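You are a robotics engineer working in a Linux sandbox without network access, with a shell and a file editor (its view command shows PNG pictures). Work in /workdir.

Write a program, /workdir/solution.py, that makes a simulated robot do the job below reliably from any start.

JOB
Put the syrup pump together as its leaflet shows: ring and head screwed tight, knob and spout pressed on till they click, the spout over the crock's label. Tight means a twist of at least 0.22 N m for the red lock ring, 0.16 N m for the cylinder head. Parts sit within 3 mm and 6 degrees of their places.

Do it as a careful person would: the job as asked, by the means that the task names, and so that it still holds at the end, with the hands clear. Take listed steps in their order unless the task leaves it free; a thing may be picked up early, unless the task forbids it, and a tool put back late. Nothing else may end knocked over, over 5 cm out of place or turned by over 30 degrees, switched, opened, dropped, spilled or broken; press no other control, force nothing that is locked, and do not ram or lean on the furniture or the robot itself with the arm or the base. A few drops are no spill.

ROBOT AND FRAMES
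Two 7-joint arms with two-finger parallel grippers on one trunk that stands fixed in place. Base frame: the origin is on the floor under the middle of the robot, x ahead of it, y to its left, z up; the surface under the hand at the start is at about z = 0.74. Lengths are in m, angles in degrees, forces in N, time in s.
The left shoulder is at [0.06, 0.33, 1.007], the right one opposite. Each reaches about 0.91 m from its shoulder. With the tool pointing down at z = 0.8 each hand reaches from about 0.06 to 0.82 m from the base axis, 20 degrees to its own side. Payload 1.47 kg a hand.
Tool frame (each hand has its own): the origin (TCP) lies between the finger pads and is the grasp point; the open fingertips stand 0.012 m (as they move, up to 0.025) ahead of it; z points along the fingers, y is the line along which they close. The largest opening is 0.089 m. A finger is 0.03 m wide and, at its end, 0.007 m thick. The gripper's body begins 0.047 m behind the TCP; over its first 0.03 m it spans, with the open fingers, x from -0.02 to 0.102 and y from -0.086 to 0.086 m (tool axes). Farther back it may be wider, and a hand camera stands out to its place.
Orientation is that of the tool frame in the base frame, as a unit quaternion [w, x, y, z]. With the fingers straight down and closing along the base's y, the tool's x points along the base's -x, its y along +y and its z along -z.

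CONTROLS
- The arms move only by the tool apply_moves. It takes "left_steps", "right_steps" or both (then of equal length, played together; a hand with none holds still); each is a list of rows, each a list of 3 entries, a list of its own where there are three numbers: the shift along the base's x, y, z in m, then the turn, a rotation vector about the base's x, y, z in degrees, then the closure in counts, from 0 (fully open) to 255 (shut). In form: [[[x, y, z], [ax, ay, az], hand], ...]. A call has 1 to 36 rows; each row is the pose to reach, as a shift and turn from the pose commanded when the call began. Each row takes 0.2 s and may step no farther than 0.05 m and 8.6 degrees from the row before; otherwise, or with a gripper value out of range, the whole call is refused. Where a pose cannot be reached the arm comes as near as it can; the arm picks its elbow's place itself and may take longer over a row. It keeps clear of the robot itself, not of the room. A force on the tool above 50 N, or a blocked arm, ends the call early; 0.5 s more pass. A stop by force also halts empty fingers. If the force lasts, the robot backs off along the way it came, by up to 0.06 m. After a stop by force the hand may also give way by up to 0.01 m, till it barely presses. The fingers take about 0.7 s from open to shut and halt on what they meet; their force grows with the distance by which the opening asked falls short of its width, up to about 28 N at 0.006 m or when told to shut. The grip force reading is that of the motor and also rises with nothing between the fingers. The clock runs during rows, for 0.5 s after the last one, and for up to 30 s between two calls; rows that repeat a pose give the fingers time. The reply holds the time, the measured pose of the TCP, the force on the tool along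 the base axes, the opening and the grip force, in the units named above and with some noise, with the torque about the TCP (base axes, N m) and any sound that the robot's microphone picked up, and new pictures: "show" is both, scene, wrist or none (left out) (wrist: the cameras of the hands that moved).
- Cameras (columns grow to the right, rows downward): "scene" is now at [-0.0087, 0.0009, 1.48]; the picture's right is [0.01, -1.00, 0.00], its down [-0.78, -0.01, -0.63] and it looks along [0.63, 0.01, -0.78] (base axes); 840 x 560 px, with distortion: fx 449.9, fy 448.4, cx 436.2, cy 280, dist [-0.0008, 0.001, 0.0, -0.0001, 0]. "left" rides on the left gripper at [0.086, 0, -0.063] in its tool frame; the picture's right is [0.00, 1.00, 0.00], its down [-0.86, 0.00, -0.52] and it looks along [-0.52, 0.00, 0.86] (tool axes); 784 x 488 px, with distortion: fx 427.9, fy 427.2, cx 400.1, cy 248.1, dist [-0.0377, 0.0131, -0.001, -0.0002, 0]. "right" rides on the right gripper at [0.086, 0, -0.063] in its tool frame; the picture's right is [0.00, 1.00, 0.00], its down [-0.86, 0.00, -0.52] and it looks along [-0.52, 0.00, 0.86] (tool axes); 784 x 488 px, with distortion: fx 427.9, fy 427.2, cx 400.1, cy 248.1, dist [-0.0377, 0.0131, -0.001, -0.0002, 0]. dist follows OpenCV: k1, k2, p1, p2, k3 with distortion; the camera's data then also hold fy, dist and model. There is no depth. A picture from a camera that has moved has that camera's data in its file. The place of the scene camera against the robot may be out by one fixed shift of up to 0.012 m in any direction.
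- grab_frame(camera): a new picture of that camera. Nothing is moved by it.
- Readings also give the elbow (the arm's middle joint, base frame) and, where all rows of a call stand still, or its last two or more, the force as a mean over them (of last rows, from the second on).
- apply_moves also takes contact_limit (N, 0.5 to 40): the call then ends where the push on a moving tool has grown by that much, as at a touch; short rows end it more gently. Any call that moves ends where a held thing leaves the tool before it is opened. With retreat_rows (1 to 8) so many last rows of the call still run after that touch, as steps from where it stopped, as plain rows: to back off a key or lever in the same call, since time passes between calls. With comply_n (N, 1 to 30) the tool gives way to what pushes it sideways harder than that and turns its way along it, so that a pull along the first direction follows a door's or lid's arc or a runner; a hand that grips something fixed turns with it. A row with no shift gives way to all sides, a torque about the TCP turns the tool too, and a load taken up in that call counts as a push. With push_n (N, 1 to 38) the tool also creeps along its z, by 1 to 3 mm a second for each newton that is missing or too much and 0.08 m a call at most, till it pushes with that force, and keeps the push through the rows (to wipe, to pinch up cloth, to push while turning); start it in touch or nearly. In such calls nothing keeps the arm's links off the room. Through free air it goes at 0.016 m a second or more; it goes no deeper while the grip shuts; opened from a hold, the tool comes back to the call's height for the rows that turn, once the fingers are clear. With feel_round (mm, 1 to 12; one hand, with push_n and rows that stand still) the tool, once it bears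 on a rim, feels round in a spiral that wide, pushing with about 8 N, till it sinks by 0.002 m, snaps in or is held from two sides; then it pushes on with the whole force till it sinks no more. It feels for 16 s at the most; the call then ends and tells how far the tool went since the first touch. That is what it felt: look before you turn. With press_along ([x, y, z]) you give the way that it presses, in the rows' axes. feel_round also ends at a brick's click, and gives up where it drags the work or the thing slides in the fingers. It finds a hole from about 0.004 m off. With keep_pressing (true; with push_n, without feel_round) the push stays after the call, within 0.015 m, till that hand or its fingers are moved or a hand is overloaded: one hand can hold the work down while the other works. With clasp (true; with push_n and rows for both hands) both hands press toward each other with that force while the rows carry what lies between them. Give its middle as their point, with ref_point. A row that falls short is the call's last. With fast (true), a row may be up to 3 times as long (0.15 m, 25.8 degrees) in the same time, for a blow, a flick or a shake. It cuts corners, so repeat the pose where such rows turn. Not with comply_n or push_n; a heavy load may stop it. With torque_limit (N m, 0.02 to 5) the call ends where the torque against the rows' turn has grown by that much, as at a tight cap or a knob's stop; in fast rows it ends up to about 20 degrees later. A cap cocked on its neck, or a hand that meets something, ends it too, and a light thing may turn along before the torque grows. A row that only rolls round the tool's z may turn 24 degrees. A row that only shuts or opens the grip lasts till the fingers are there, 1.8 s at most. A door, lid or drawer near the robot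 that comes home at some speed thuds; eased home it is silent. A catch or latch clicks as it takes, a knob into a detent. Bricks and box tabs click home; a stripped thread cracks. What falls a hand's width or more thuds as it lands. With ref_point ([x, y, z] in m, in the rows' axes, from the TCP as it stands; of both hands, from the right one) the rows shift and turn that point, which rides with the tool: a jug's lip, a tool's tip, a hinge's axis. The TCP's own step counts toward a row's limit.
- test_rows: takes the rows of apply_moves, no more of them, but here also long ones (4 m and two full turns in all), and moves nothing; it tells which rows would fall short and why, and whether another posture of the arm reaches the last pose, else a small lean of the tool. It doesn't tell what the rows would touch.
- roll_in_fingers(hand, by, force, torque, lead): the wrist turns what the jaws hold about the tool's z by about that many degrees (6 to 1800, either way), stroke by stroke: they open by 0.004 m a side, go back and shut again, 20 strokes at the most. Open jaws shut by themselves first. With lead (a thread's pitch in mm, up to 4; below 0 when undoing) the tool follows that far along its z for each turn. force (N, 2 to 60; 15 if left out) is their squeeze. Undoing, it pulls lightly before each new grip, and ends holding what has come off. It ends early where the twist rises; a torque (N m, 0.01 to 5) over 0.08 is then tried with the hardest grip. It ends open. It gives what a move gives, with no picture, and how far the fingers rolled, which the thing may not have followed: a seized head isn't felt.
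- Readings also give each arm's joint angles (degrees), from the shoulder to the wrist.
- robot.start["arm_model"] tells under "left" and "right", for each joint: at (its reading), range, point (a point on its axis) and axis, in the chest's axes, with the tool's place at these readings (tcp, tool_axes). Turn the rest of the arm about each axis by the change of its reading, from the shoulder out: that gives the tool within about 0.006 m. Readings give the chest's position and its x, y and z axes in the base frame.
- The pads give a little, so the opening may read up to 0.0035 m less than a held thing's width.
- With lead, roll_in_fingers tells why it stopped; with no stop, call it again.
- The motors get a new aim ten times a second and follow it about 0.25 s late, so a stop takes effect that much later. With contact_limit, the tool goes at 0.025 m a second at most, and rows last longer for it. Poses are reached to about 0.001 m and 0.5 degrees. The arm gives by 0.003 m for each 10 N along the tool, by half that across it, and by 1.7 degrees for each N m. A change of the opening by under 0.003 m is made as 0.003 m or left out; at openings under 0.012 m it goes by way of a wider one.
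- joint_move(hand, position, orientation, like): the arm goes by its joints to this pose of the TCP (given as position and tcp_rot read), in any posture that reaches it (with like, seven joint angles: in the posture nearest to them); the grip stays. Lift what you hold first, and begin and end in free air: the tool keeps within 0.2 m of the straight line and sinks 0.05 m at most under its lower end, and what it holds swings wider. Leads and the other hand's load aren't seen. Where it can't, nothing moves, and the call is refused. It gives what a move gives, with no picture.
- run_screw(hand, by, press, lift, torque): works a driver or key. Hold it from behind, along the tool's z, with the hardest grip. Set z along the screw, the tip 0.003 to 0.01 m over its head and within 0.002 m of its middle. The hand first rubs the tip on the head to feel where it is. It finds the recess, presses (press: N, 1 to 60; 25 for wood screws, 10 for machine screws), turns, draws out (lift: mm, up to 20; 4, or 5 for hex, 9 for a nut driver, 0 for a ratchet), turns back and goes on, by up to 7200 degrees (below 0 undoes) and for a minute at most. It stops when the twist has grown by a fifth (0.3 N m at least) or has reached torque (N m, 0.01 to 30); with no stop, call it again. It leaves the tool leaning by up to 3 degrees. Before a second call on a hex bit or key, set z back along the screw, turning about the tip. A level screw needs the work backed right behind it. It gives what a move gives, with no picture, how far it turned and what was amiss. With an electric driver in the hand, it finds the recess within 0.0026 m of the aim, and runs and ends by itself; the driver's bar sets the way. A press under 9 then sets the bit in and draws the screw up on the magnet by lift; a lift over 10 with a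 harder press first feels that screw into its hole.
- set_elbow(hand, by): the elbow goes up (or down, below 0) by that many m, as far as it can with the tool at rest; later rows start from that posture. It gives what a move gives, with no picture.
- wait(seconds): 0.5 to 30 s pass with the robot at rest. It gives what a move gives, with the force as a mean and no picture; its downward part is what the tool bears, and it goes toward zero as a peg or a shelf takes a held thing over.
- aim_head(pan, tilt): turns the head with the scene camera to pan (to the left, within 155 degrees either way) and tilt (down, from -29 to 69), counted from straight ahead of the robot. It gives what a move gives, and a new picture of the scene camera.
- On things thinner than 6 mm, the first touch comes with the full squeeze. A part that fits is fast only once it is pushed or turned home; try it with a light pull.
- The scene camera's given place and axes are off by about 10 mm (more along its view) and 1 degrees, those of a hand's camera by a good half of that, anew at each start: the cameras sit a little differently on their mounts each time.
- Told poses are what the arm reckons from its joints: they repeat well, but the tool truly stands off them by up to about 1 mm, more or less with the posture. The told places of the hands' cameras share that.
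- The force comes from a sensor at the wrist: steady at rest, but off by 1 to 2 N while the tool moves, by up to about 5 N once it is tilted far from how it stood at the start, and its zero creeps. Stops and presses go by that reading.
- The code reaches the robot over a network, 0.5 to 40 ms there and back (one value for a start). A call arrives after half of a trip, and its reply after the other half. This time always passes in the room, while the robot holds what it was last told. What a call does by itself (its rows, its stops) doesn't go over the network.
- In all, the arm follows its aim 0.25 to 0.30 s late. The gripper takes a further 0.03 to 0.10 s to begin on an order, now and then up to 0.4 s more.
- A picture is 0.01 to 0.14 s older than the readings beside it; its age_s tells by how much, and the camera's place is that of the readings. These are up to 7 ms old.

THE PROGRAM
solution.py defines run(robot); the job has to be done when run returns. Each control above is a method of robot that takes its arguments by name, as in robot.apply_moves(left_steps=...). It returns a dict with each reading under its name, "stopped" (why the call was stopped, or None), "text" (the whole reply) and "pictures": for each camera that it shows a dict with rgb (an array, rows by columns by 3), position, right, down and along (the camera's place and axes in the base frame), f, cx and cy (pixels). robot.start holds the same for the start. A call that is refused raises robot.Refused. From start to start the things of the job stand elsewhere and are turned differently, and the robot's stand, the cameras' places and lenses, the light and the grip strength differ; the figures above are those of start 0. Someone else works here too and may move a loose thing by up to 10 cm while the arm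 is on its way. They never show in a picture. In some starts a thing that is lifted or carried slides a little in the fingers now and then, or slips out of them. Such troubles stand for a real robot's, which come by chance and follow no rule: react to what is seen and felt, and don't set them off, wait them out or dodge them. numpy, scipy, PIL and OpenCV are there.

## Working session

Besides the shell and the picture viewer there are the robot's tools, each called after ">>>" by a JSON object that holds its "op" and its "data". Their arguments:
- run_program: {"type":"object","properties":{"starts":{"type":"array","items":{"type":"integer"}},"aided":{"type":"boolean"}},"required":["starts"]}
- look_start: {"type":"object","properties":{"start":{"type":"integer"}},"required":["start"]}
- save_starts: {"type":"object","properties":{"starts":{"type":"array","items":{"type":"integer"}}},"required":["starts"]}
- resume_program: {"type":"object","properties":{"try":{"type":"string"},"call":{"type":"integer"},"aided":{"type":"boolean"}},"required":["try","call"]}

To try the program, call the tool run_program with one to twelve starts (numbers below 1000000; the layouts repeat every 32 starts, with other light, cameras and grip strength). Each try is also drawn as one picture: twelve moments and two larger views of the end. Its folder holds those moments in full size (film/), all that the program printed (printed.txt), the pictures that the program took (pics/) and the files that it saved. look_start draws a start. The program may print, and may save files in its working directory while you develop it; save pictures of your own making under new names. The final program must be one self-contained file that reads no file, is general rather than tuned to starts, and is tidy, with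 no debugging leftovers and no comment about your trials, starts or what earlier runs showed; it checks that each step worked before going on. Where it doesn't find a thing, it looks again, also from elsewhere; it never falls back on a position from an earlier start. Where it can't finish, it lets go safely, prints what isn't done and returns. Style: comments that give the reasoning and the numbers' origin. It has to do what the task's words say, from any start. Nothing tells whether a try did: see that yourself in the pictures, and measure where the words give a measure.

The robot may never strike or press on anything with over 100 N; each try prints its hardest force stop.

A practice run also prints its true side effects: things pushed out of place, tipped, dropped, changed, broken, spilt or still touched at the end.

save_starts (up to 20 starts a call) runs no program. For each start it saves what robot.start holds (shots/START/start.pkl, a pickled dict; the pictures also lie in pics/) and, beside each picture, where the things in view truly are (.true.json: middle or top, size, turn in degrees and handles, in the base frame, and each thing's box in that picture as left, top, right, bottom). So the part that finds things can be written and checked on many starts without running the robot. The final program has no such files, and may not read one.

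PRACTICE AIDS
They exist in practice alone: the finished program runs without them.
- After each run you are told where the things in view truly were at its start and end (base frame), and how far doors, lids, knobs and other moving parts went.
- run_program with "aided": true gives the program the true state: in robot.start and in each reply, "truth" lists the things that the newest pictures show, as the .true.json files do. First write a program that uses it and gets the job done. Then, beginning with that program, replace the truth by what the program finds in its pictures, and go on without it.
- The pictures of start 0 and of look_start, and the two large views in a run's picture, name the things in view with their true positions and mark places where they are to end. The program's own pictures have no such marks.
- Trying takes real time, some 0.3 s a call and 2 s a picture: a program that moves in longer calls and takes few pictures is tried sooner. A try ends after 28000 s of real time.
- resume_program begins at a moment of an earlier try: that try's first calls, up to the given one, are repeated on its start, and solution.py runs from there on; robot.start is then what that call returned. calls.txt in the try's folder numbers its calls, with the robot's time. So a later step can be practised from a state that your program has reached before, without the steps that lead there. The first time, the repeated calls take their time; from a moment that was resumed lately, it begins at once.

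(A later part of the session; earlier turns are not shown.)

```bash
cd /workdir && cat solution.py | head -40 && cat dev/mk.sh && wc -l src/*.py && awk 'length>100' src/*.py
```

```text
import numpy as np
def run(robot):
    r=robot.start; print(r['left_position'],r['left_contact_force'],r['left_torque'])
    for i in range(6):
        r=robot.apply_moves(left_steps=[[[0,0,0],[0,0,-1.5],255]])
        print(r['time_s'],r['left_position'],r['left_contact_force'],r['left_torque'],r['left_width'],r['left_grip_force'],r.get('heard'),(r['stopped'] or '')[:90])
#!/bin/bash
# mk.sh final | mk.sh dev ["python statements"]
cd /workdir
if [ "$1" = final ]; then cat src/*.py > solution.py; else cat src/*.py dev/hook.py > solution.py; echo "$2" >> solution.py; fi
python -c "
import os; os.chdir('/tmp'); exec(open('/workdir/solution.py').read())"
    13 src/00_head.py
    96 src/10_geom.py
   230 src/20_shapes.py
    70 src/25_parts.py
    47 src/28_hand.py
   260 src/30_view.py
   177 src/35_search.py
   421 src/40_bench.py
    83 src/50_chain.py
   318 src/55_arm.py
   121 src/60_grasp.py
   668 src/70_job.py
  2504 total
```

```bash
cd /workdir && cat src/70_job.py | sed -n 1,420p
```

```text
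# ---------------------------------------------------------------------------------------------
# The job
# ---------------------------------------------------------------------------------------------

PITCH = 2  # mm for each turn, of both threads
# Where a part is tried next if it doesn't go in, in steps finer than its play of about 2 mm. The
# hold is least sure along the pads' faces, so the tries go that way (x) first and farthest.
SPIRAL = 1.8 * MM * np.vstack([np.outer([0, 1, -1, 2, -2], X), turn(Z, [60, 240, 120, 300]) @ X,
                               np.outer([3, -3, 4, -4], X),
                               2 * turn(Z, [36, 72, 108, 144, 216, 252, 288, 324]) @ X])
RISER = Grip(22, 120, 104, (RISER_X, 0), (0, 180))  # where the pump is held to slide it
WALL = Grip(5, 88, 70, (82.5, 0), (90, 270))  # ... and the empty crock


def lettering(view, crock, others):
    """How strongly light and dark alternate along the middle of the crock's +x wall.

    The wall is glossy and mirrors the table, so the label is told by its letters, not its colour.
    Gives None if the view doesn't show that place.
    """
    points = carry(crock, np.mgrid[85.5:86, -25:25:0.5, 38:66].T[:, :, 0] * MM)
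    seen = view.sees(points.reshape(-1, 3), others).reshape(points.shape[:2])
    light = np.log(sample(view.rgb, view.project(points)).mean(2) + 10)
    fine, broad = (ndimage.gaussian_filter(light, (1, width)) for width in (1, 6))
    return np.mean(abs(fine - broad)[seen]) if seen.mean() > 0.3 else None


class Job:
    def __init__(self, robot):
        self.link, self.bench = Link(robot), Bench()
        self.arms = [Arm(self.link, side, self.bench) for side in ('left', 'right')]
        self.arm = self.arms[0]  # the one at work; the other is parked
        self.crock = self.bench.crock
        self.plan = Plan()  # the last one
        self.failures = []  # (arm, tool pose) of the plans that didn't work for this part
        self.leeway = 0  # how much more room there may be round this part than was seen

    def use(self, arm):
        self.arms[arm is self.arms[0]].park()
        self.arm = arm
        return arm

    def spotter(self, place):
        """The arm that looks at a place: the nearer one."""
        return self.use(min(self.arms, key=lambda arm: norm(arm.chain.shoulder - place)
                            - 0.1 * (arm is self.arm)))

    # Finding things

    def survey(self):
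        """Each hand looks down on its half of the bench from six places. Its fingers stand at
        three openings in these pictures, which so tell as well where its camera truly sits.
        """
        groups = []
        stations = [(0.38, 0.41), (0.63, 0.41), (0.68, 0.19), (0.66, -0.03), (0.38, -0.03),
                    (0.38, 0.19)]
        for arm in map(self.use, self.arms):
            shots = []
            for (x, y), opening in zip(stations, [0.019, 0.054, WIDEST, 0.019, 0.054, WIDEST]):
                eye = np.array([x, y * arm.sign, 1.16])
                ahead = turn_onto(-Z, [max(0.52 - x, 0), 0, TABLE - eye[2]])
                rotation = ahead @ turn(Z, 90 * arm.sign) @ turn(Y, 31) @ DOWN
                arm.go(pose(rotation, eye - rotation @ CAMERA[:3, 3]))
                arm.grip(opening)
                shots.append(arm.shoot())
            arm.camera, _ = camera_in_tool(shots)
            # Most of what the pictures show is grey table.
            pixels = np.vstack([picture['rgb'][::8, ::8].reshape(-1, 3) for picture, _ in shots])
            arm.grey = np.median((pixels + 1.0) / (pixels.mean(1, keepdims=True) + 1), 0)
            groups.append([arm.view(*shot) for shot in shots])
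        self.bench.find_all(groups)
        for thing in self.bench.things:
            if thing.pose is None:
                self.search_for(thing)
        self.bench.strangers = strange_heights(sum(groups, []), self.bench.standing())

    def search_for(self, thing, least=LIKELY):
        """Looks for a thing anew, all over the bench if need be. Gives whether it was found, with
        some least match.
        """
        spots = [np.array([x, y, TABLE]) for x in (0.35, 0.58, 0.81) for y in (-0.3, 0.03, 0.36)]
        if thing.fallen:  # the foot of each of the crock's walls only shows from that side
            spots.extend(carry(self.crock.pose, [0.2 * X, -0.2 * X, 0.16 * Y, -0.16 * Y]))
        hint = np.r_[thing.hint, TABLE]
        best = None, 0
        for spot in [hint] + sorted(spots, key=lambda spot: norm(spot - hint)):
            arm = self.spotter(spot)
            eyes = spot + 0.36 * Z + 0.1 * turn(Z, [60, 180, 300]) @ X
            views = [arm.look_from(eye, spot) for eye in eyes]
            found = [self.bench.find(thing, [views], spot - 0.2, spot + 0.2)]
            if thing.fallen:
                found.append(self.bench.find(thing, [views], spot - 0.15, spot + 0.15, True))
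            best = max(best, *found, key=lambda one: one[1])
            if best[1] > CLEAR:
                break
        if best[1] > least:
            self.bench.put(thing, best[0])
        return best[1] > least

    def recover(self, thing):
        """Finds a lost thing, unless many searches have led nowhere. A load would block the view,
        so that has to be put back first.
        """
        if self.arm.held or len(thing.not_at) > 6 or not self.search_for(thing, FAINT):
            raise Trouble(f"the {thing.name} isn't to be seen")

    def locate(self, thing, views):
        """Measures a thing in close views. Gives whether they showed it about where it was
        thought to be. If they didn't show it at all, it is looked for anew.
        """
        before, middle = thing.pose, thing.middle
        frame, match = thing.measure(before, views, 6)
        if match < SURE:  # someone may have moved it, by up to 0.1 m
            found = self.bench.find(thing, [views], middle - 0.13, middle + 0.13)
            frame, match = found if found[1] > max(1.1 * match, LIKELY) else (frame, match)
        if thing.sketch:  # the spring matches nearly as well a few coils farther along its axis
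            frame, match = max((thing.measure(frame @ pose(place=coils * 6.6 * MM * Z), views, 6)
                                for coils in range(-3, 4)), key=lambda one: one[1])
        if match < FAINT:
            thing.not_at += (middle[:2],)
            self.recover(thing)
            return False
        self.bench.put(thing, frame)
        return norm(thing.middle - middle) < 0.025

    @staticmethod
    def still_there(thing, views):
        """A last look, as someone may have moved the thing while the hand came. If a load hides
        all but some 150 pixels of its outline, the touch has to tell.
        """
        if sum(view.outline(thing.shape, thing.pose)[2].sum() for view in views) < 150:
            return True
        return fit(thing.shape, thing.pose, views, (0.5, 0.5, 0.5, 1, 1, 1), 2)[1] > FAINT

    def find_label(self):
        """Looks whether the label is on the crock's near end; else it is on the far one."""
        bench, crock = self.bench, self.crock
        if crock.pose is None:
            self.recover(crock)
        for aside in (0, 0.1, -0.1):
            wall, eye = carry(crock.pose, [[0.085, 0, 0.05], [0.24, aside, 0.26]])
            view = self.spotter(wall).look_from(eye, wall)
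            if self.locate(crock, [view]):
                score = lettering(view, crock.pose, bench.standing())
                if score is not None:
                    # The letters give about 0.2, the bare wall about 0.01.
                    bench.label = bench.label if score > 0.06 else -bench.label
                    return bench.put(crock, crock.pose)
        raise Trouble("the crock's near end is hidden")

    # Taking a part and putting it down

    def planner(self, part, crock):
        """A planner for carrying a part, with the crock at some pose."""
        things = self.bench.standing(part, self.crock) + [(self.crock.shape, crock)]
        relief = Relief(things, self.bench.strangers, (part.shape, part.pose), self.leeway)
        if self.failures:  # foreign things are only known roughly, and may have been in the way
            relief.strangers, relief.wariness = cv2.dilate(relief.strangers, disc(4)), 30
        return Planner(self.arms, relief, self.failures)

    def way_onto(self, part, crock, ceiling=np.inf):
        seat = crock @ part.seat(part.loose)
        return self.planner(part, crock).carrying(part, part.pose, seat, ceiling)

    def way_to(self, thing, grip):
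        planner = Planner(self.arms, self.bench.round_about(thing), self.failures)
        return planner.bearing(grip, self.bench.placed(thing))

    def make_room(self, part):
        """Slides the crock aside if that makes an awkward part much easier to take and put on."""
        now, ceiling = self.crock.pose, self.way_onto(part, self.crock.pose).cost - 5
        handle = (self.bench.body, RISER) if self.bench.levels else (self.crock, WALL)
        on_crock = part.middle[2] > TABLE + 0.08
        if ceiling < 6 or on_crock or not self.way_to(*handle).arm:
            return
        options = [(20 * np.hypot(x, y) + abs(yaw) / 30, pose(turn(Z, yaw), [x, y, 0]))
                   for x, y, yaw in product((0.05, 0, -0.04, -0.08, -0.13),
                                            (-0.05, 0, 0.03, 0.07, 0.12), (-30, 0, 30))]
        foot = CROCK.skin[CROCK.skin[:, 2] < 3.5 * MM][::3]
        relief, best = self.bench.relief(self.crock), None
        for bother, change in sorted(options, key=lambda option: option[0]):
            place = shifted(now, change[:3, 3]) @ pose(change[:3, :3])
            room = relief.room(carry(np.array([now, *line(now, place, 0.01)]), foot)).min(1)
            if room.min() >= min(room[0], 6 * MM) and room[-1] > 8 * MM:
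                plan = self.way_onto(part, place, ceiling - bother)
                if plan.arm:
                    best, ceiling = place, plan.cost + bother
        for _ in range(2):  # the crock may rock, or turn in the fingers, and so lag behind
            now = self.crock.pose
            if best is None or near(now, best, 12 * MM, 10):
                return
            arm = self.reach_for(*handle)
            if not near(self.crock.pose, now, 6 * MM, 4):  # someone has moved it meanwhile
                return arm.release()
            arm.seize(handle[1].width)
            hold = inverse(arm.tool) @ self.crock.pose
            arm.move(best @ inverse(hold), 4, contact_limit=12)
            self.bench.put(self.crock, arm.tool @ hold)
            arm.release()
            self.inspect(handle[0])

    def make_plan(self, part):
        """Plans a part's way onto the pump, or, if no one grasp does that well, to a better pose
        on the bench. Gives whether it is the first.
        """
        self.plan = direct = self.way_onto(part, self.crock.pose)
        if direct.cost < 23:
            return True
        planner = self.planner(part, self.crock.pose)
        spot = planner.relief.free_spot(part.shape.reach + 0.04)
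        # A part that stands on a peg can be turned there; else it is laid on the table.
        stops = [turned(part.pose, turn(Z, yaw), part.pose[:3, 3]) for yaw in (90, -90, 180)
                 if lean(part.pose) < 12 and 0 not in part.rests]
        for rest, yaw in product(part.rests + part.halfway, range(0, 360, 45)):
            stop = pose(turn(Z, yaw) @ turn(X, rest)) @ pose(place=-part.shape.middle)
            stops.append(shifted(stop, spot - carry(stop, part.shape.skin)[:, 2].min() * Z))
        seat, ceiling = self.bench.placed(part, part.loose), min(direct.cost - 3, 90)
        for stop in map(part.tidied, stops):
            first = planner.carrying(part, part.pose, stop, ceiling)
            if first.arm:
                second = planner.carrying(part, stop, seat, min(ceiling - first.cost, 30))
                onward = second.cost if second.arm else np.inf
                if self.failures and norm((stop - part.pose)[:2, 3]) > 0.15:
                    onward = min(onward, 18)  # then it is a gain just to get it into the open
                if first.cost + onward < ceiling:
                    self.plan, ceiling = first, first.cost + onward - 1
        if self.plan.arm:
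            return self.plan is direct
        if self.leeway < 5 * MM:  # the survey is that much off at worst; the touch has to tell
            self.leeway += Relief.CELL
            return self.make_plan(part)
        part.pose = None
        raise Trouble('no hand can get at it')

    def approach(self, part):
        """Brings the open fingers over a part. Gives whether the plan leads onto the pump."""
        for attempt in range(5):
            if not attempt or not self.way_onto(part, self.crock.pose).arm:
                self.make_room(part)
            self.make_plan(part)
            first, arm = self.plan, self.use(self.plan.arm)
            views = []
            if part.sketch and lean(part.pose) > 12:  # from the grasp it is only seen end on
                views = [arm.look_from(part.middle + 0.2 * unit(Z - part.pose[:3, 0]), part.middle)]
            if not self.locate(part, views + arm.look_closely(first.pick, part.middle)):
                continue
            direct = self.make_plan(part)
            # What was measured holds only for the posture from which it was seen.
            pick = self.plan.pick
            if self.plan.arm is arm and angle_between(pick[:3, 2], first.pick[:3, 2]) < 35:
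                # In every other try the fingers gape less, in case the part lies in a tight spot.
                arm.grip((self.plan.grip.width + (4 if len(self.failures) % 2 else GAPE)) * MM)
                top = carry(part.pose, part.shape.skin)[:, 2].max()
                up = Z - pick[2, 1] * pick[:3, 1]  # along the pads' faces
                arm.go(shifted(pick, (top + 0.02 - carry(pick, arm.bulk)[:, 2].min()) * up / up[2]))
                if self.still_there(part, [arm.look()]):
                    return direct
        raise Trouble("its place couldn't be made out")

    def take(self, part):
        """Picks a part up. Gives whether it is held so that it can go onto the pump."""
        if part.pose is None:
            self.recover(part)
        direct = self.approach(part)
        arm, plan = self.arm, self.plan
        touched = arm.touches(plan.pick, step=4)
        seen = inverse(arm.tool) @ plan.start
        if touched:  # e.g. on what the part leans against; enough of it may be between the pads
            grips = [grip for grip in part.grips if grip.width == plan.grip.width]
            x, _, z = carry(seen, np.array([grip.contact for grip in grips])).T
            inside = np.minimum(15 * MM - abs(x), fingertip(plan.grip.width * MM) - z)
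            if inside.max() < 2 * MM:
                raise Trouble('the fingers came down on something')
            plan.grip = grips[np.argmax(inside)]
        arm.seize(plan.grip.width)
        # The pads centre the part and square it up; only errors along their faces stay.
        rotation = turn(swing(inverse(plan.grasp), seen) * Y, 1) @ plan.grasp[:3, :3].T
        contact = plan.grip.contact
        arm.hold = pose(rotation, carry(seen, contact) * [1, 0, 1]) @ pose(place=-contact)
        arm.held, part.pose, self.link.clicked = part, plan.start, False
        arm.move(raised(arm.tool, 35), 5)
        return direct

    def set_down(self, frame):
        """Puts the held part on the bench."""
        arm, part = self.arm, self.arm.held
        tool = frame @ inverse(arm.hold)
        arm.go(raised(tool, 35))
        arm.touches(raised(tool, -3))
        self.bench.put(part, part.tidied(frame))
        arm.release()

    def let_go(self):
        """After a trouble: puts a held part back where it was, and frees the fingers."""
        if self.arm.held:
            self.set_down(self.arm.held.pose)
        elif self.arm.tool[2, 3] < TALLEST:
            self.arm.release()

    # Putting a part on the pump

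    def check_hold(self, views):
        """Measures the held part in the fingers. The camera sees it from one side only, so what
        was known before the grip is kept for a small part, unless it has clearly slid.
        """
        arm, part = self.arm, self.arm.held
        if part.sketch:  # from so near, any of the spring's coils passes for its end
            return
        views, up = [view.from_tool() for view in views], arm.hold[:3, 2]
        slack = (0.7, 4, 2 * (part is not self.bench.cover) + 0.3, 3, 0.2, 3)
        axes, contact = np.c_[np.cross(Y, up), Y, up], self.plan.grip.contact

        def slid(guess):
            return fit(part.shape, guess, views, slack, 8, axes=axes, pivot=contact)

        frame, match = slid(arm.hold)
        if match < SURE and part.shape.reach > 0.04:  # a long part can slide and swing far
            swung = turned(arm.hold, turn(Y, np.arange(-30, 31, 10)), carry(arm.hold, contact))
            guesses = np.vstack([shifted(swung, by * MM * up) for by in range(-30, 11, 10)])
            frame, match = slid(max(map(slid, guesses), key=lambda one: one[1])[0])
        if match > fit(part.shape, arm.hold, views, [0.05] * 6, 0.5)[1] + 0.12 * part.round:
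            arm.hold = frame

    def opening_for(self, part, views):
        """The pose in which a part enters, from a fit of just the piece that takes it."""
        bench, seat = self.bench, self.bench.placed(part, part.entry)
        # The plunger's rod can lean; the pump body only has play in the crock.
        host, slack = bench.plunger, (1.5, 1.5, 0.02, 2, 2, 1)
        if part is bench.body:
            host, slack = self.crock, (0.02, 0.02, 2, 2, 2, 0.2)
        elif part.entry < MOUTH + 10:
            host, slack = bench.body, (0.02, 0.02, 1, 2, 2, 1)
        pivot = carry(inverse(bench.placed(host)), seat[:3, 3])
        frame, match = fit(host.shape, bench.placed(host), views, slack, 4,
                           [(bench.pump(host), self.crock.pose)], pivot=pivot)
        if match < FAINT:
            return seat
        facing = heading(seat if part.x else frame)
        return pose(turn(Z, facing), [*carry(frame, pivot)[:2], seat[2, 3]])

    def aim(self, part):
        """Brings the held part over its opening, and gives the pose in which it enters there."""
        arm = self.arm
        for _ in range(3):
            seat = self.bench.placed(part, part.entry)
            views = arm.look_closely(seat @ inverse(arm.hold), seat[:3, 3])
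            self.check_hold(views)
            if self.locate(self.crock, arm.past_load(views)):
                tool = self.bench.placed(part, part.entry) @ inverse(arm.hold)
                arm.go(raised(tool, 25))
                arm.touches(raised(tool, 10))
                last = [arm.look()]
                self.check_hold(last)
                if self.still_there(self.crock, arm.past_load(last)):
                    return self.opening_for(part, arm.past_load(views + last))
        raise Trouble("the crock's place couldn't be made out")

    def put_on(self, part):
        """Lowers the held part into its place on the pump and lets go of it."""
        arm, entry = self.arm, self.aim(part)
        if part is self.bench.body:
            entry = self.ease_into_crock(entry)
        elif part.entry > part.loose:
            entry = self.feel_into(part, entry)
        if part is self.bench.head:  # it straightens a leaning rod on its way to the cylinder
            entry = shifted(entry, 0.9 * (self.bench.placed(part, part.entry) - entry)[:3, 3])
            arm.touches(raised(entry, -30) @ inverse(arm.hold), 6)
        end = raised(entry, part.loose - part.entry) @ inverse(arm.hold)
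        if part.entry == part.loose:
            arm.settle(raised(end, 3), arm.hold[:3, 3])
        # The spout mustn't click yet: it can't be turned once it has, and is squared up first.
        if part.drops or part is self.bench.spout:
            arm.touches(end)
        elif not arm.touches(raised(end, -9 - 0.7 * part.rubs), 5 + part.rubs) and not part.rubs:
            raise Trouble('it came down on nothing')
        short = (arm.tool - end)[2, 3] / MM
        if short > 4 and not part.push:
            raise Trouble(f'it stuck {short:.0f} mm short of its seat')
        proud = short if part.push and short > 3 else 0
        self.bench.mount(part, part.home if part.drops else part.loose + proud)
        arm.release()

    def feel_into(self, part, entry):
        """Lowers the held part into its opening, trying round about if it lands on the rim."""
        arm = self.arm
        along = unit(np.cross(arm.tool[:3, 1], Z))
        for offset in SPIRAL @ [along, np.cross(Z, along), Z]:
            tool = shifted(entry, offset) @ inverse(arm.hold)
            arm.settle(raised(tool, 4), arm.hold[:3, 3])
            arm.touches(raised(tool, -9 - 0.7 * part.rubs), 3 + part.rubs, 1.5)
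            short = (arm.tool - tool)[2, 3] / MM
            if short < -4.5:
                return shifted(entry, offset)
            if short > 3:  # it met the rim early, so it has slid down in the fingers
                arm.hold = inverse(tool) @ raised(tool @ arm.hold, -short)
            arm.move(raised(tool, 8 + max(short, 0)), 5)
            self.check_hold([arm.look()])  # the rim may have shifted it in the fingers
        raise Trouble("it doesn't go in")

    def ease_into_crock(self, entry):
        """The body has 2 mm of play and the rim no lead-in: so one end goes in first, tilted and
        well clear of its wall, and slides up to that wall before the other end comes down.
        """
        arm = self.arm
        steps = (8, 6, 7), (8, -8, 7), (-3, -8, 7), (-2, -12, 0), (-1, -30, 0)  # inward, up, tilt
        for aside, yaw in ((0, 0), (0, 0), (1.5, 0), (-1.5, 0), (0, 1), (0, -1)):
            ways = np.array([[
                entry @ pose(turn(Z, yaw), np.array([-side * inward, aside, up]) * MM)
                @ turned(pose(), turn(Y, side * tilt), side * BODY.high[0] * X) @ inverse(arm.hold)
                for inward, up, tilt in steps] for side in (-1, 1)])
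            slack = np.minimum(arm.chain.slack(ways).min(1), 0.03)
            above, inside, at_wall, level, deeper = ways[np.argmax(slack)]
            arm.settle(above, arm.hold[:3, 3])
            if not arm.touches(inside, 4):
                arm.move(at_wall, 3)
                if not (arm.touches(level, 5, 1) or arm.touches(deeper, 5)):
                    return entry @ pose(turn(Z, yaw), aside * MM * Y)
            arm.move(raised(arm.tool, 12 + (above - arm.tool)[2, 3] / MM), 5)
            entry = self.aim(arm.held)  # the touch may have shifted both the crock and the body
        raise Trouble("it doesn't go into the crock")
```

```bash
cd /workdir && cat src/70_job.py | sed -n 420,670p
```

```text
        raise Trouble("it doesn't go into the crock")

    # Fastening a part

    def reach_for(self, thing, grip):
        """Brings the open fingers round a part that is on the pump, or round the crock's wall."""
        for _ in range(4):
            self.plan = self.way_to(thing, grip)
            if not self.plan.arm:
                raise Trouble('no hand can get at it')
            arm = self.use(self.plan.arm)
            seen = self.inspect(thing)
            if near(seen, self.plan.start, 0.025, 20) and self.arm is arm:
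                tool = seen @ self.plan.grasp
                arm.grip((grip.width + GAPE) * MM if grip.width else 0)
                arm.go(raised(tool, 45))
                if self.still_there(self.crock, [arm.look()]):
                    arm.touches(tool)
                    if not near(arm.tool, tool, 8 * MM, 4):
                        raise Trouble('the fingers came down on something')
                    return arm
        raise Trouble("the crock's place couldn't be made out")

    def press(self, part):
        """Presses a push fit home, no harder than it takes."""
        arm = self.reach_for(part, part.push)
        free = arm.read('contact_force')
        if part.push.width:
            # The pads square the spout up by its tube. Held there it would jam askew, so they
            # let go again and press on its cap, under a millimetre clear of the tube, which keeps
            # it from turning. So small a gap can only be reached from a wider one.
            arm.seize(part.push.width)
            for gap in (6, 0):
                arm.grip((part.push.width + gap) * MM)
        for force in (14, 20, 26, 32, 36, 38, 38):
            arm.push(force, free)
            if self.link.clicked:
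                break
        arm.ease(free)
        arm.release()
        if part.clicks and not self.link.clicked:
            raise Trouble("it didn't click")

    def straighten(self, part):
        """Sets a part upright that leans in its place."""
        grip = part.grips[-1]
        arm = self.reach_for(part, grip)
        arm.seize(grip.width)
        arm.move(self.bench.placed(part) @ self.plan.grasp, 2, contact_limit=8)
        arm.release()

    def stroke(self, part, axis):
        """How far the hand can go back about a thread's axis, clear and at ease, and how far it
        can turn from there.
        """
        arm, relief, angles = self.arm, self.bench.round_about(part), np.arange(-150, 151, 10)
        frames, now = turned(arm.tool, turn(Z, angles), axis), len(angles) // 2
        costs = arm.effort(frames, relief) + relief.crowding(carry(raised(frames, -3), arm.bulk))
        joints = arm.chain.solve(frames)[0][:, :6]
        free = (costs < costs[now] + 3) & np.all(abs(joints - joints[now]) < 45, 1)
        runs = ndimage.label(free | (abs(angles) <= 20))[0]
        nearest = sorted(angles[runs == runs[now]], key=abs)[:16]
        return max(nearest), np.ptp(nearest)

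    def screw(self, part):
        """Runs a ring down its thread in strokes, clockwise, and tightens it.

        By its own weight the crock holds just 0.2 N m, so toward the thread's end the hand presses
        it onto the table. There the strokes are slow as well, since a stop takes effect late.
        """
        grip = part.grips[0]
        arm = self.reach_for(part, grip)
        axis = (arm.tool @ inverse(self.plan.grasp))[:3, 3]
        by, span = self.stroke(part, axis)
        start = raised(turned(arm.tool, turn(Z, by), axis), -self.bench.levels[part])
        snug, tight, wound = False, False, 0
        while wound < 5 * 360:
            level = self.bench.levels[part]
            left = 360 * (level - part.home) / PITCH
            back = turn(Z, np.linspace(-by, 0, int(by / 8) + 2))
            arm.follow(turned(raised(start, level), back, axis))
            free, slack = arm.read('contact_force'), arm.twist(axis)
            arm.seize(grip.width)
            if snug or left < 120:
                arm.push(11, free)
            if snug:
                snug, tight = False, self.tighten(part, axis, slack)
            elif left < 120:
                snug = arm.circle(axis, -min(span, 59), 3, torque_limit=0.16)
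                snug = snug or arm.twist(axis) - slack > 0.12
            else:
                by = min(span, left - 90)
                snug = arm.circle(axis, -by, sink=PITCH * by / 360, torque_limit=0.16)
            arm.ease(free)
            if tight:
                return arm.release()
            by = max(swing(arm.tool, start)[2], 3)
            wound += by
            self.bench.mount(part, max(level - PITCH * by / 360, part.home + 0.1))
            arm.grip((grip.width + GAPE) * MM)
        raise Trouble("it doesn't get tight")

    def tighten(self, part, axis, slack):
        """Twists a snug ring in small steps, reading the twist at rest, until that is well over
        what the job asks. Gives whether it got there.
        """
        for step in range(20):
            self.arm.circle(axis, -1.5)
            twist = self.arm.twist(axis) - slack
            if twist > part.torque + 0.14:
                return True
            if step > 5 and twist < 0.08:
                break
        return False

    # Checking

    def sight(self, thing):
        """A part's pose on the pump, and how well it matches there. It is seen from where the
        hand works on it, or from above if it lies deep in a tube.
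        """
        bench = self.bench
        for _ in range(3):
            frame = bench.placed(thing)
            if thing.drops:
                mouth = bench.placed(thing, MOUTH)[:3, 3]
                views = [self.arm.look_from(mouth + 0.17 * Z, mouth)]
            else:
                views = self.arm.look_closely(frame @ self.plan.grasp, frame[:3, 3])
            if self.locate(self.crock, views):
                break
        guess, rest = bench.placed(thing), [(bench.pump(thing), self.crock.pose)]
        if thing is self.crock:
            return guess, 1
        if thing is bench.plunger:  # it can lean by some 7 degrees, about its seal
            return fit(PLUNGER, guess, views, (5, 5, 0.02, 1, 1, 1), 14, rest, pivot=SEAL.mean(0))
        frame, match = fit(thing.sketch or thing.shape, guess, views, (2, 2, 2, 2, 2, 1), 4, rest)
        match *= thing.evidence(frame, views, rest)
        return shifted(guess, (frame - guess)[:3, 3] * [1, 1, 0]), match

    def inspect(self, thing):
        """Makes sure that a part is on the pump, and gives its pose there."""
        frame, match = self.sight(thing)
        if match > 0.7 * FAINT:
            return frame
        if self.search_for(thing, CLEAR):
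            self.bench.mount(thing, None)
            raise Trouble("it isn't on the pump")
        print(f"{thing.name}: it was felt to go on and lies nowhere else, but can't be made out")
        return self.bench.placed(thing)

    def check_fall(self, part):
        """Looks whether a part that slipped out right over its place has dropped into it."""
        tool = self.bench.placed(part, part.loose) @ self.plan.grasp
        if norm(part.hint - tool[:2, 3]) < 0.02 and not part.rubs:
            self.bench.mount(part, part.home if part.drops else part.loose)
            if self.sight(part)[1] < LIKELY:
                self.bench.mount(part, None)

    def assemble(self, part):
        """Does one step of the leaflet, from whatever state an earlier try has left."""
        levels = self.bench.levels
        if part.fallen and part.pose is None and part not in levels and self.plan.arm:
            self.check_fall(part)
        for _ in range(3):
            if part not in levels:
                if self.take(part):
                    self.put_on(part)
                else:
                    self.set_down(self.plan.goal)
                    if part.fallen:  # turned halfway, it may drop over or roll on
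                        self.recover(part)
        if part not in levels:
            raise Trouble("it couldn't be brought within reach")
        if part.torque and levels[part] != part.home:
            self.screw(part)
        elif levels[part] != part.home and not self.link.clicked:
            self.press(part)
        self.bench.mount(part, part.home)
        for _ in range(3):
            if lean(self.inspect(part)) < 2.5:
                break
            self.straighten(part)

    def off_centre(self):
        """The poses of the pump and of the crock, each by itself, from views of all four walls."""
        now = self.crock.pose
        middle, *eyes = carry(now, [0.06 * Z, *turn(Z, [50, 130, 230, 310]) @ [0.22, 0, 0.3]])
        arm = self.spotter(middle)
        views = [arm.look_from(eye, middle) for eye in eyes]
        pump = Shape(*self.crock.shape.solids[1:])
        seen = [fit(shape, now, views, (0.02, 0.02, 2, 2, 2, 1), 5, [(other, now)])[0]
                for shape, other in ((pump, CROCK), (CROCK, pump))]
        return [pose(turn(Z, heading(frame)), [*frame[:2, 3], TABLE]) for frame in seen]

    def centre(self):
        """The work pushes the pump to the end of its play in the crock, nearly 3 mm off its
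        place. So in the end it is slid back to the middle, by the spout.
        """
        spout = self.bench.spout
        by_cap = replace(spout.grips[0], spins=(0, 180))  # with the fingers beside the tube
        grip = by_cap if self.way_to(spout, by_cap).arm else spout.push
        for _ in range(3):
            pump, crock = self.off_centre()
            if near(pump, crock, 1.5 * MM, 1.2):
                return
            arm = self.reach_for(spout, grip)
            goal = crock @ inverse(pump) @ arm.tool
            arm.seize(grip.width)
            arm.move(raised(goal, 2), 1)
            arm.move(goal, 1)
            arm.release()

    def collect(self):
        """Gets ready for another try. Whatever went wrong may have moved the crock."""
        self.let_go()
        if self.plan.arm:
            self.failures.append((self.plan.arm, self.plan.pick))
        if self.crock.pose is not None:
            self.recover(self.crock)

    def persist(self, name, step, *arguments):
        """Tries a step until it works, a few times at most. Gives whether it did."""
        self.failures, self.leeway = [], 0
        for attempt in range(7):
            try:
                if attempt:
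                    self.collect()
                step(*arguments)
                return True
            except Trouble as trouble:
                print(f'{name}: {trouble}')
        return False

    def finish(self):
        for arm in (self.arm, *self.arms):
            arm.park()


def run(robot):
    job = Job(robot)
    left = list(job.bench.parts)
    if job.persist('survey', job.survey) and job.persist('label', job.find_label):
        while left and job.persist(left[0].name, job.assemble, left[0]):
            del left[0]
    if left or not job.persist('centring', job.centre):
        job.persist('letting go', job.let_go)
    job.persist('parking', job.finish)
    print('Not done: ' + ', '.join(part.name for part in left) if left else 'The pump is together.')
```

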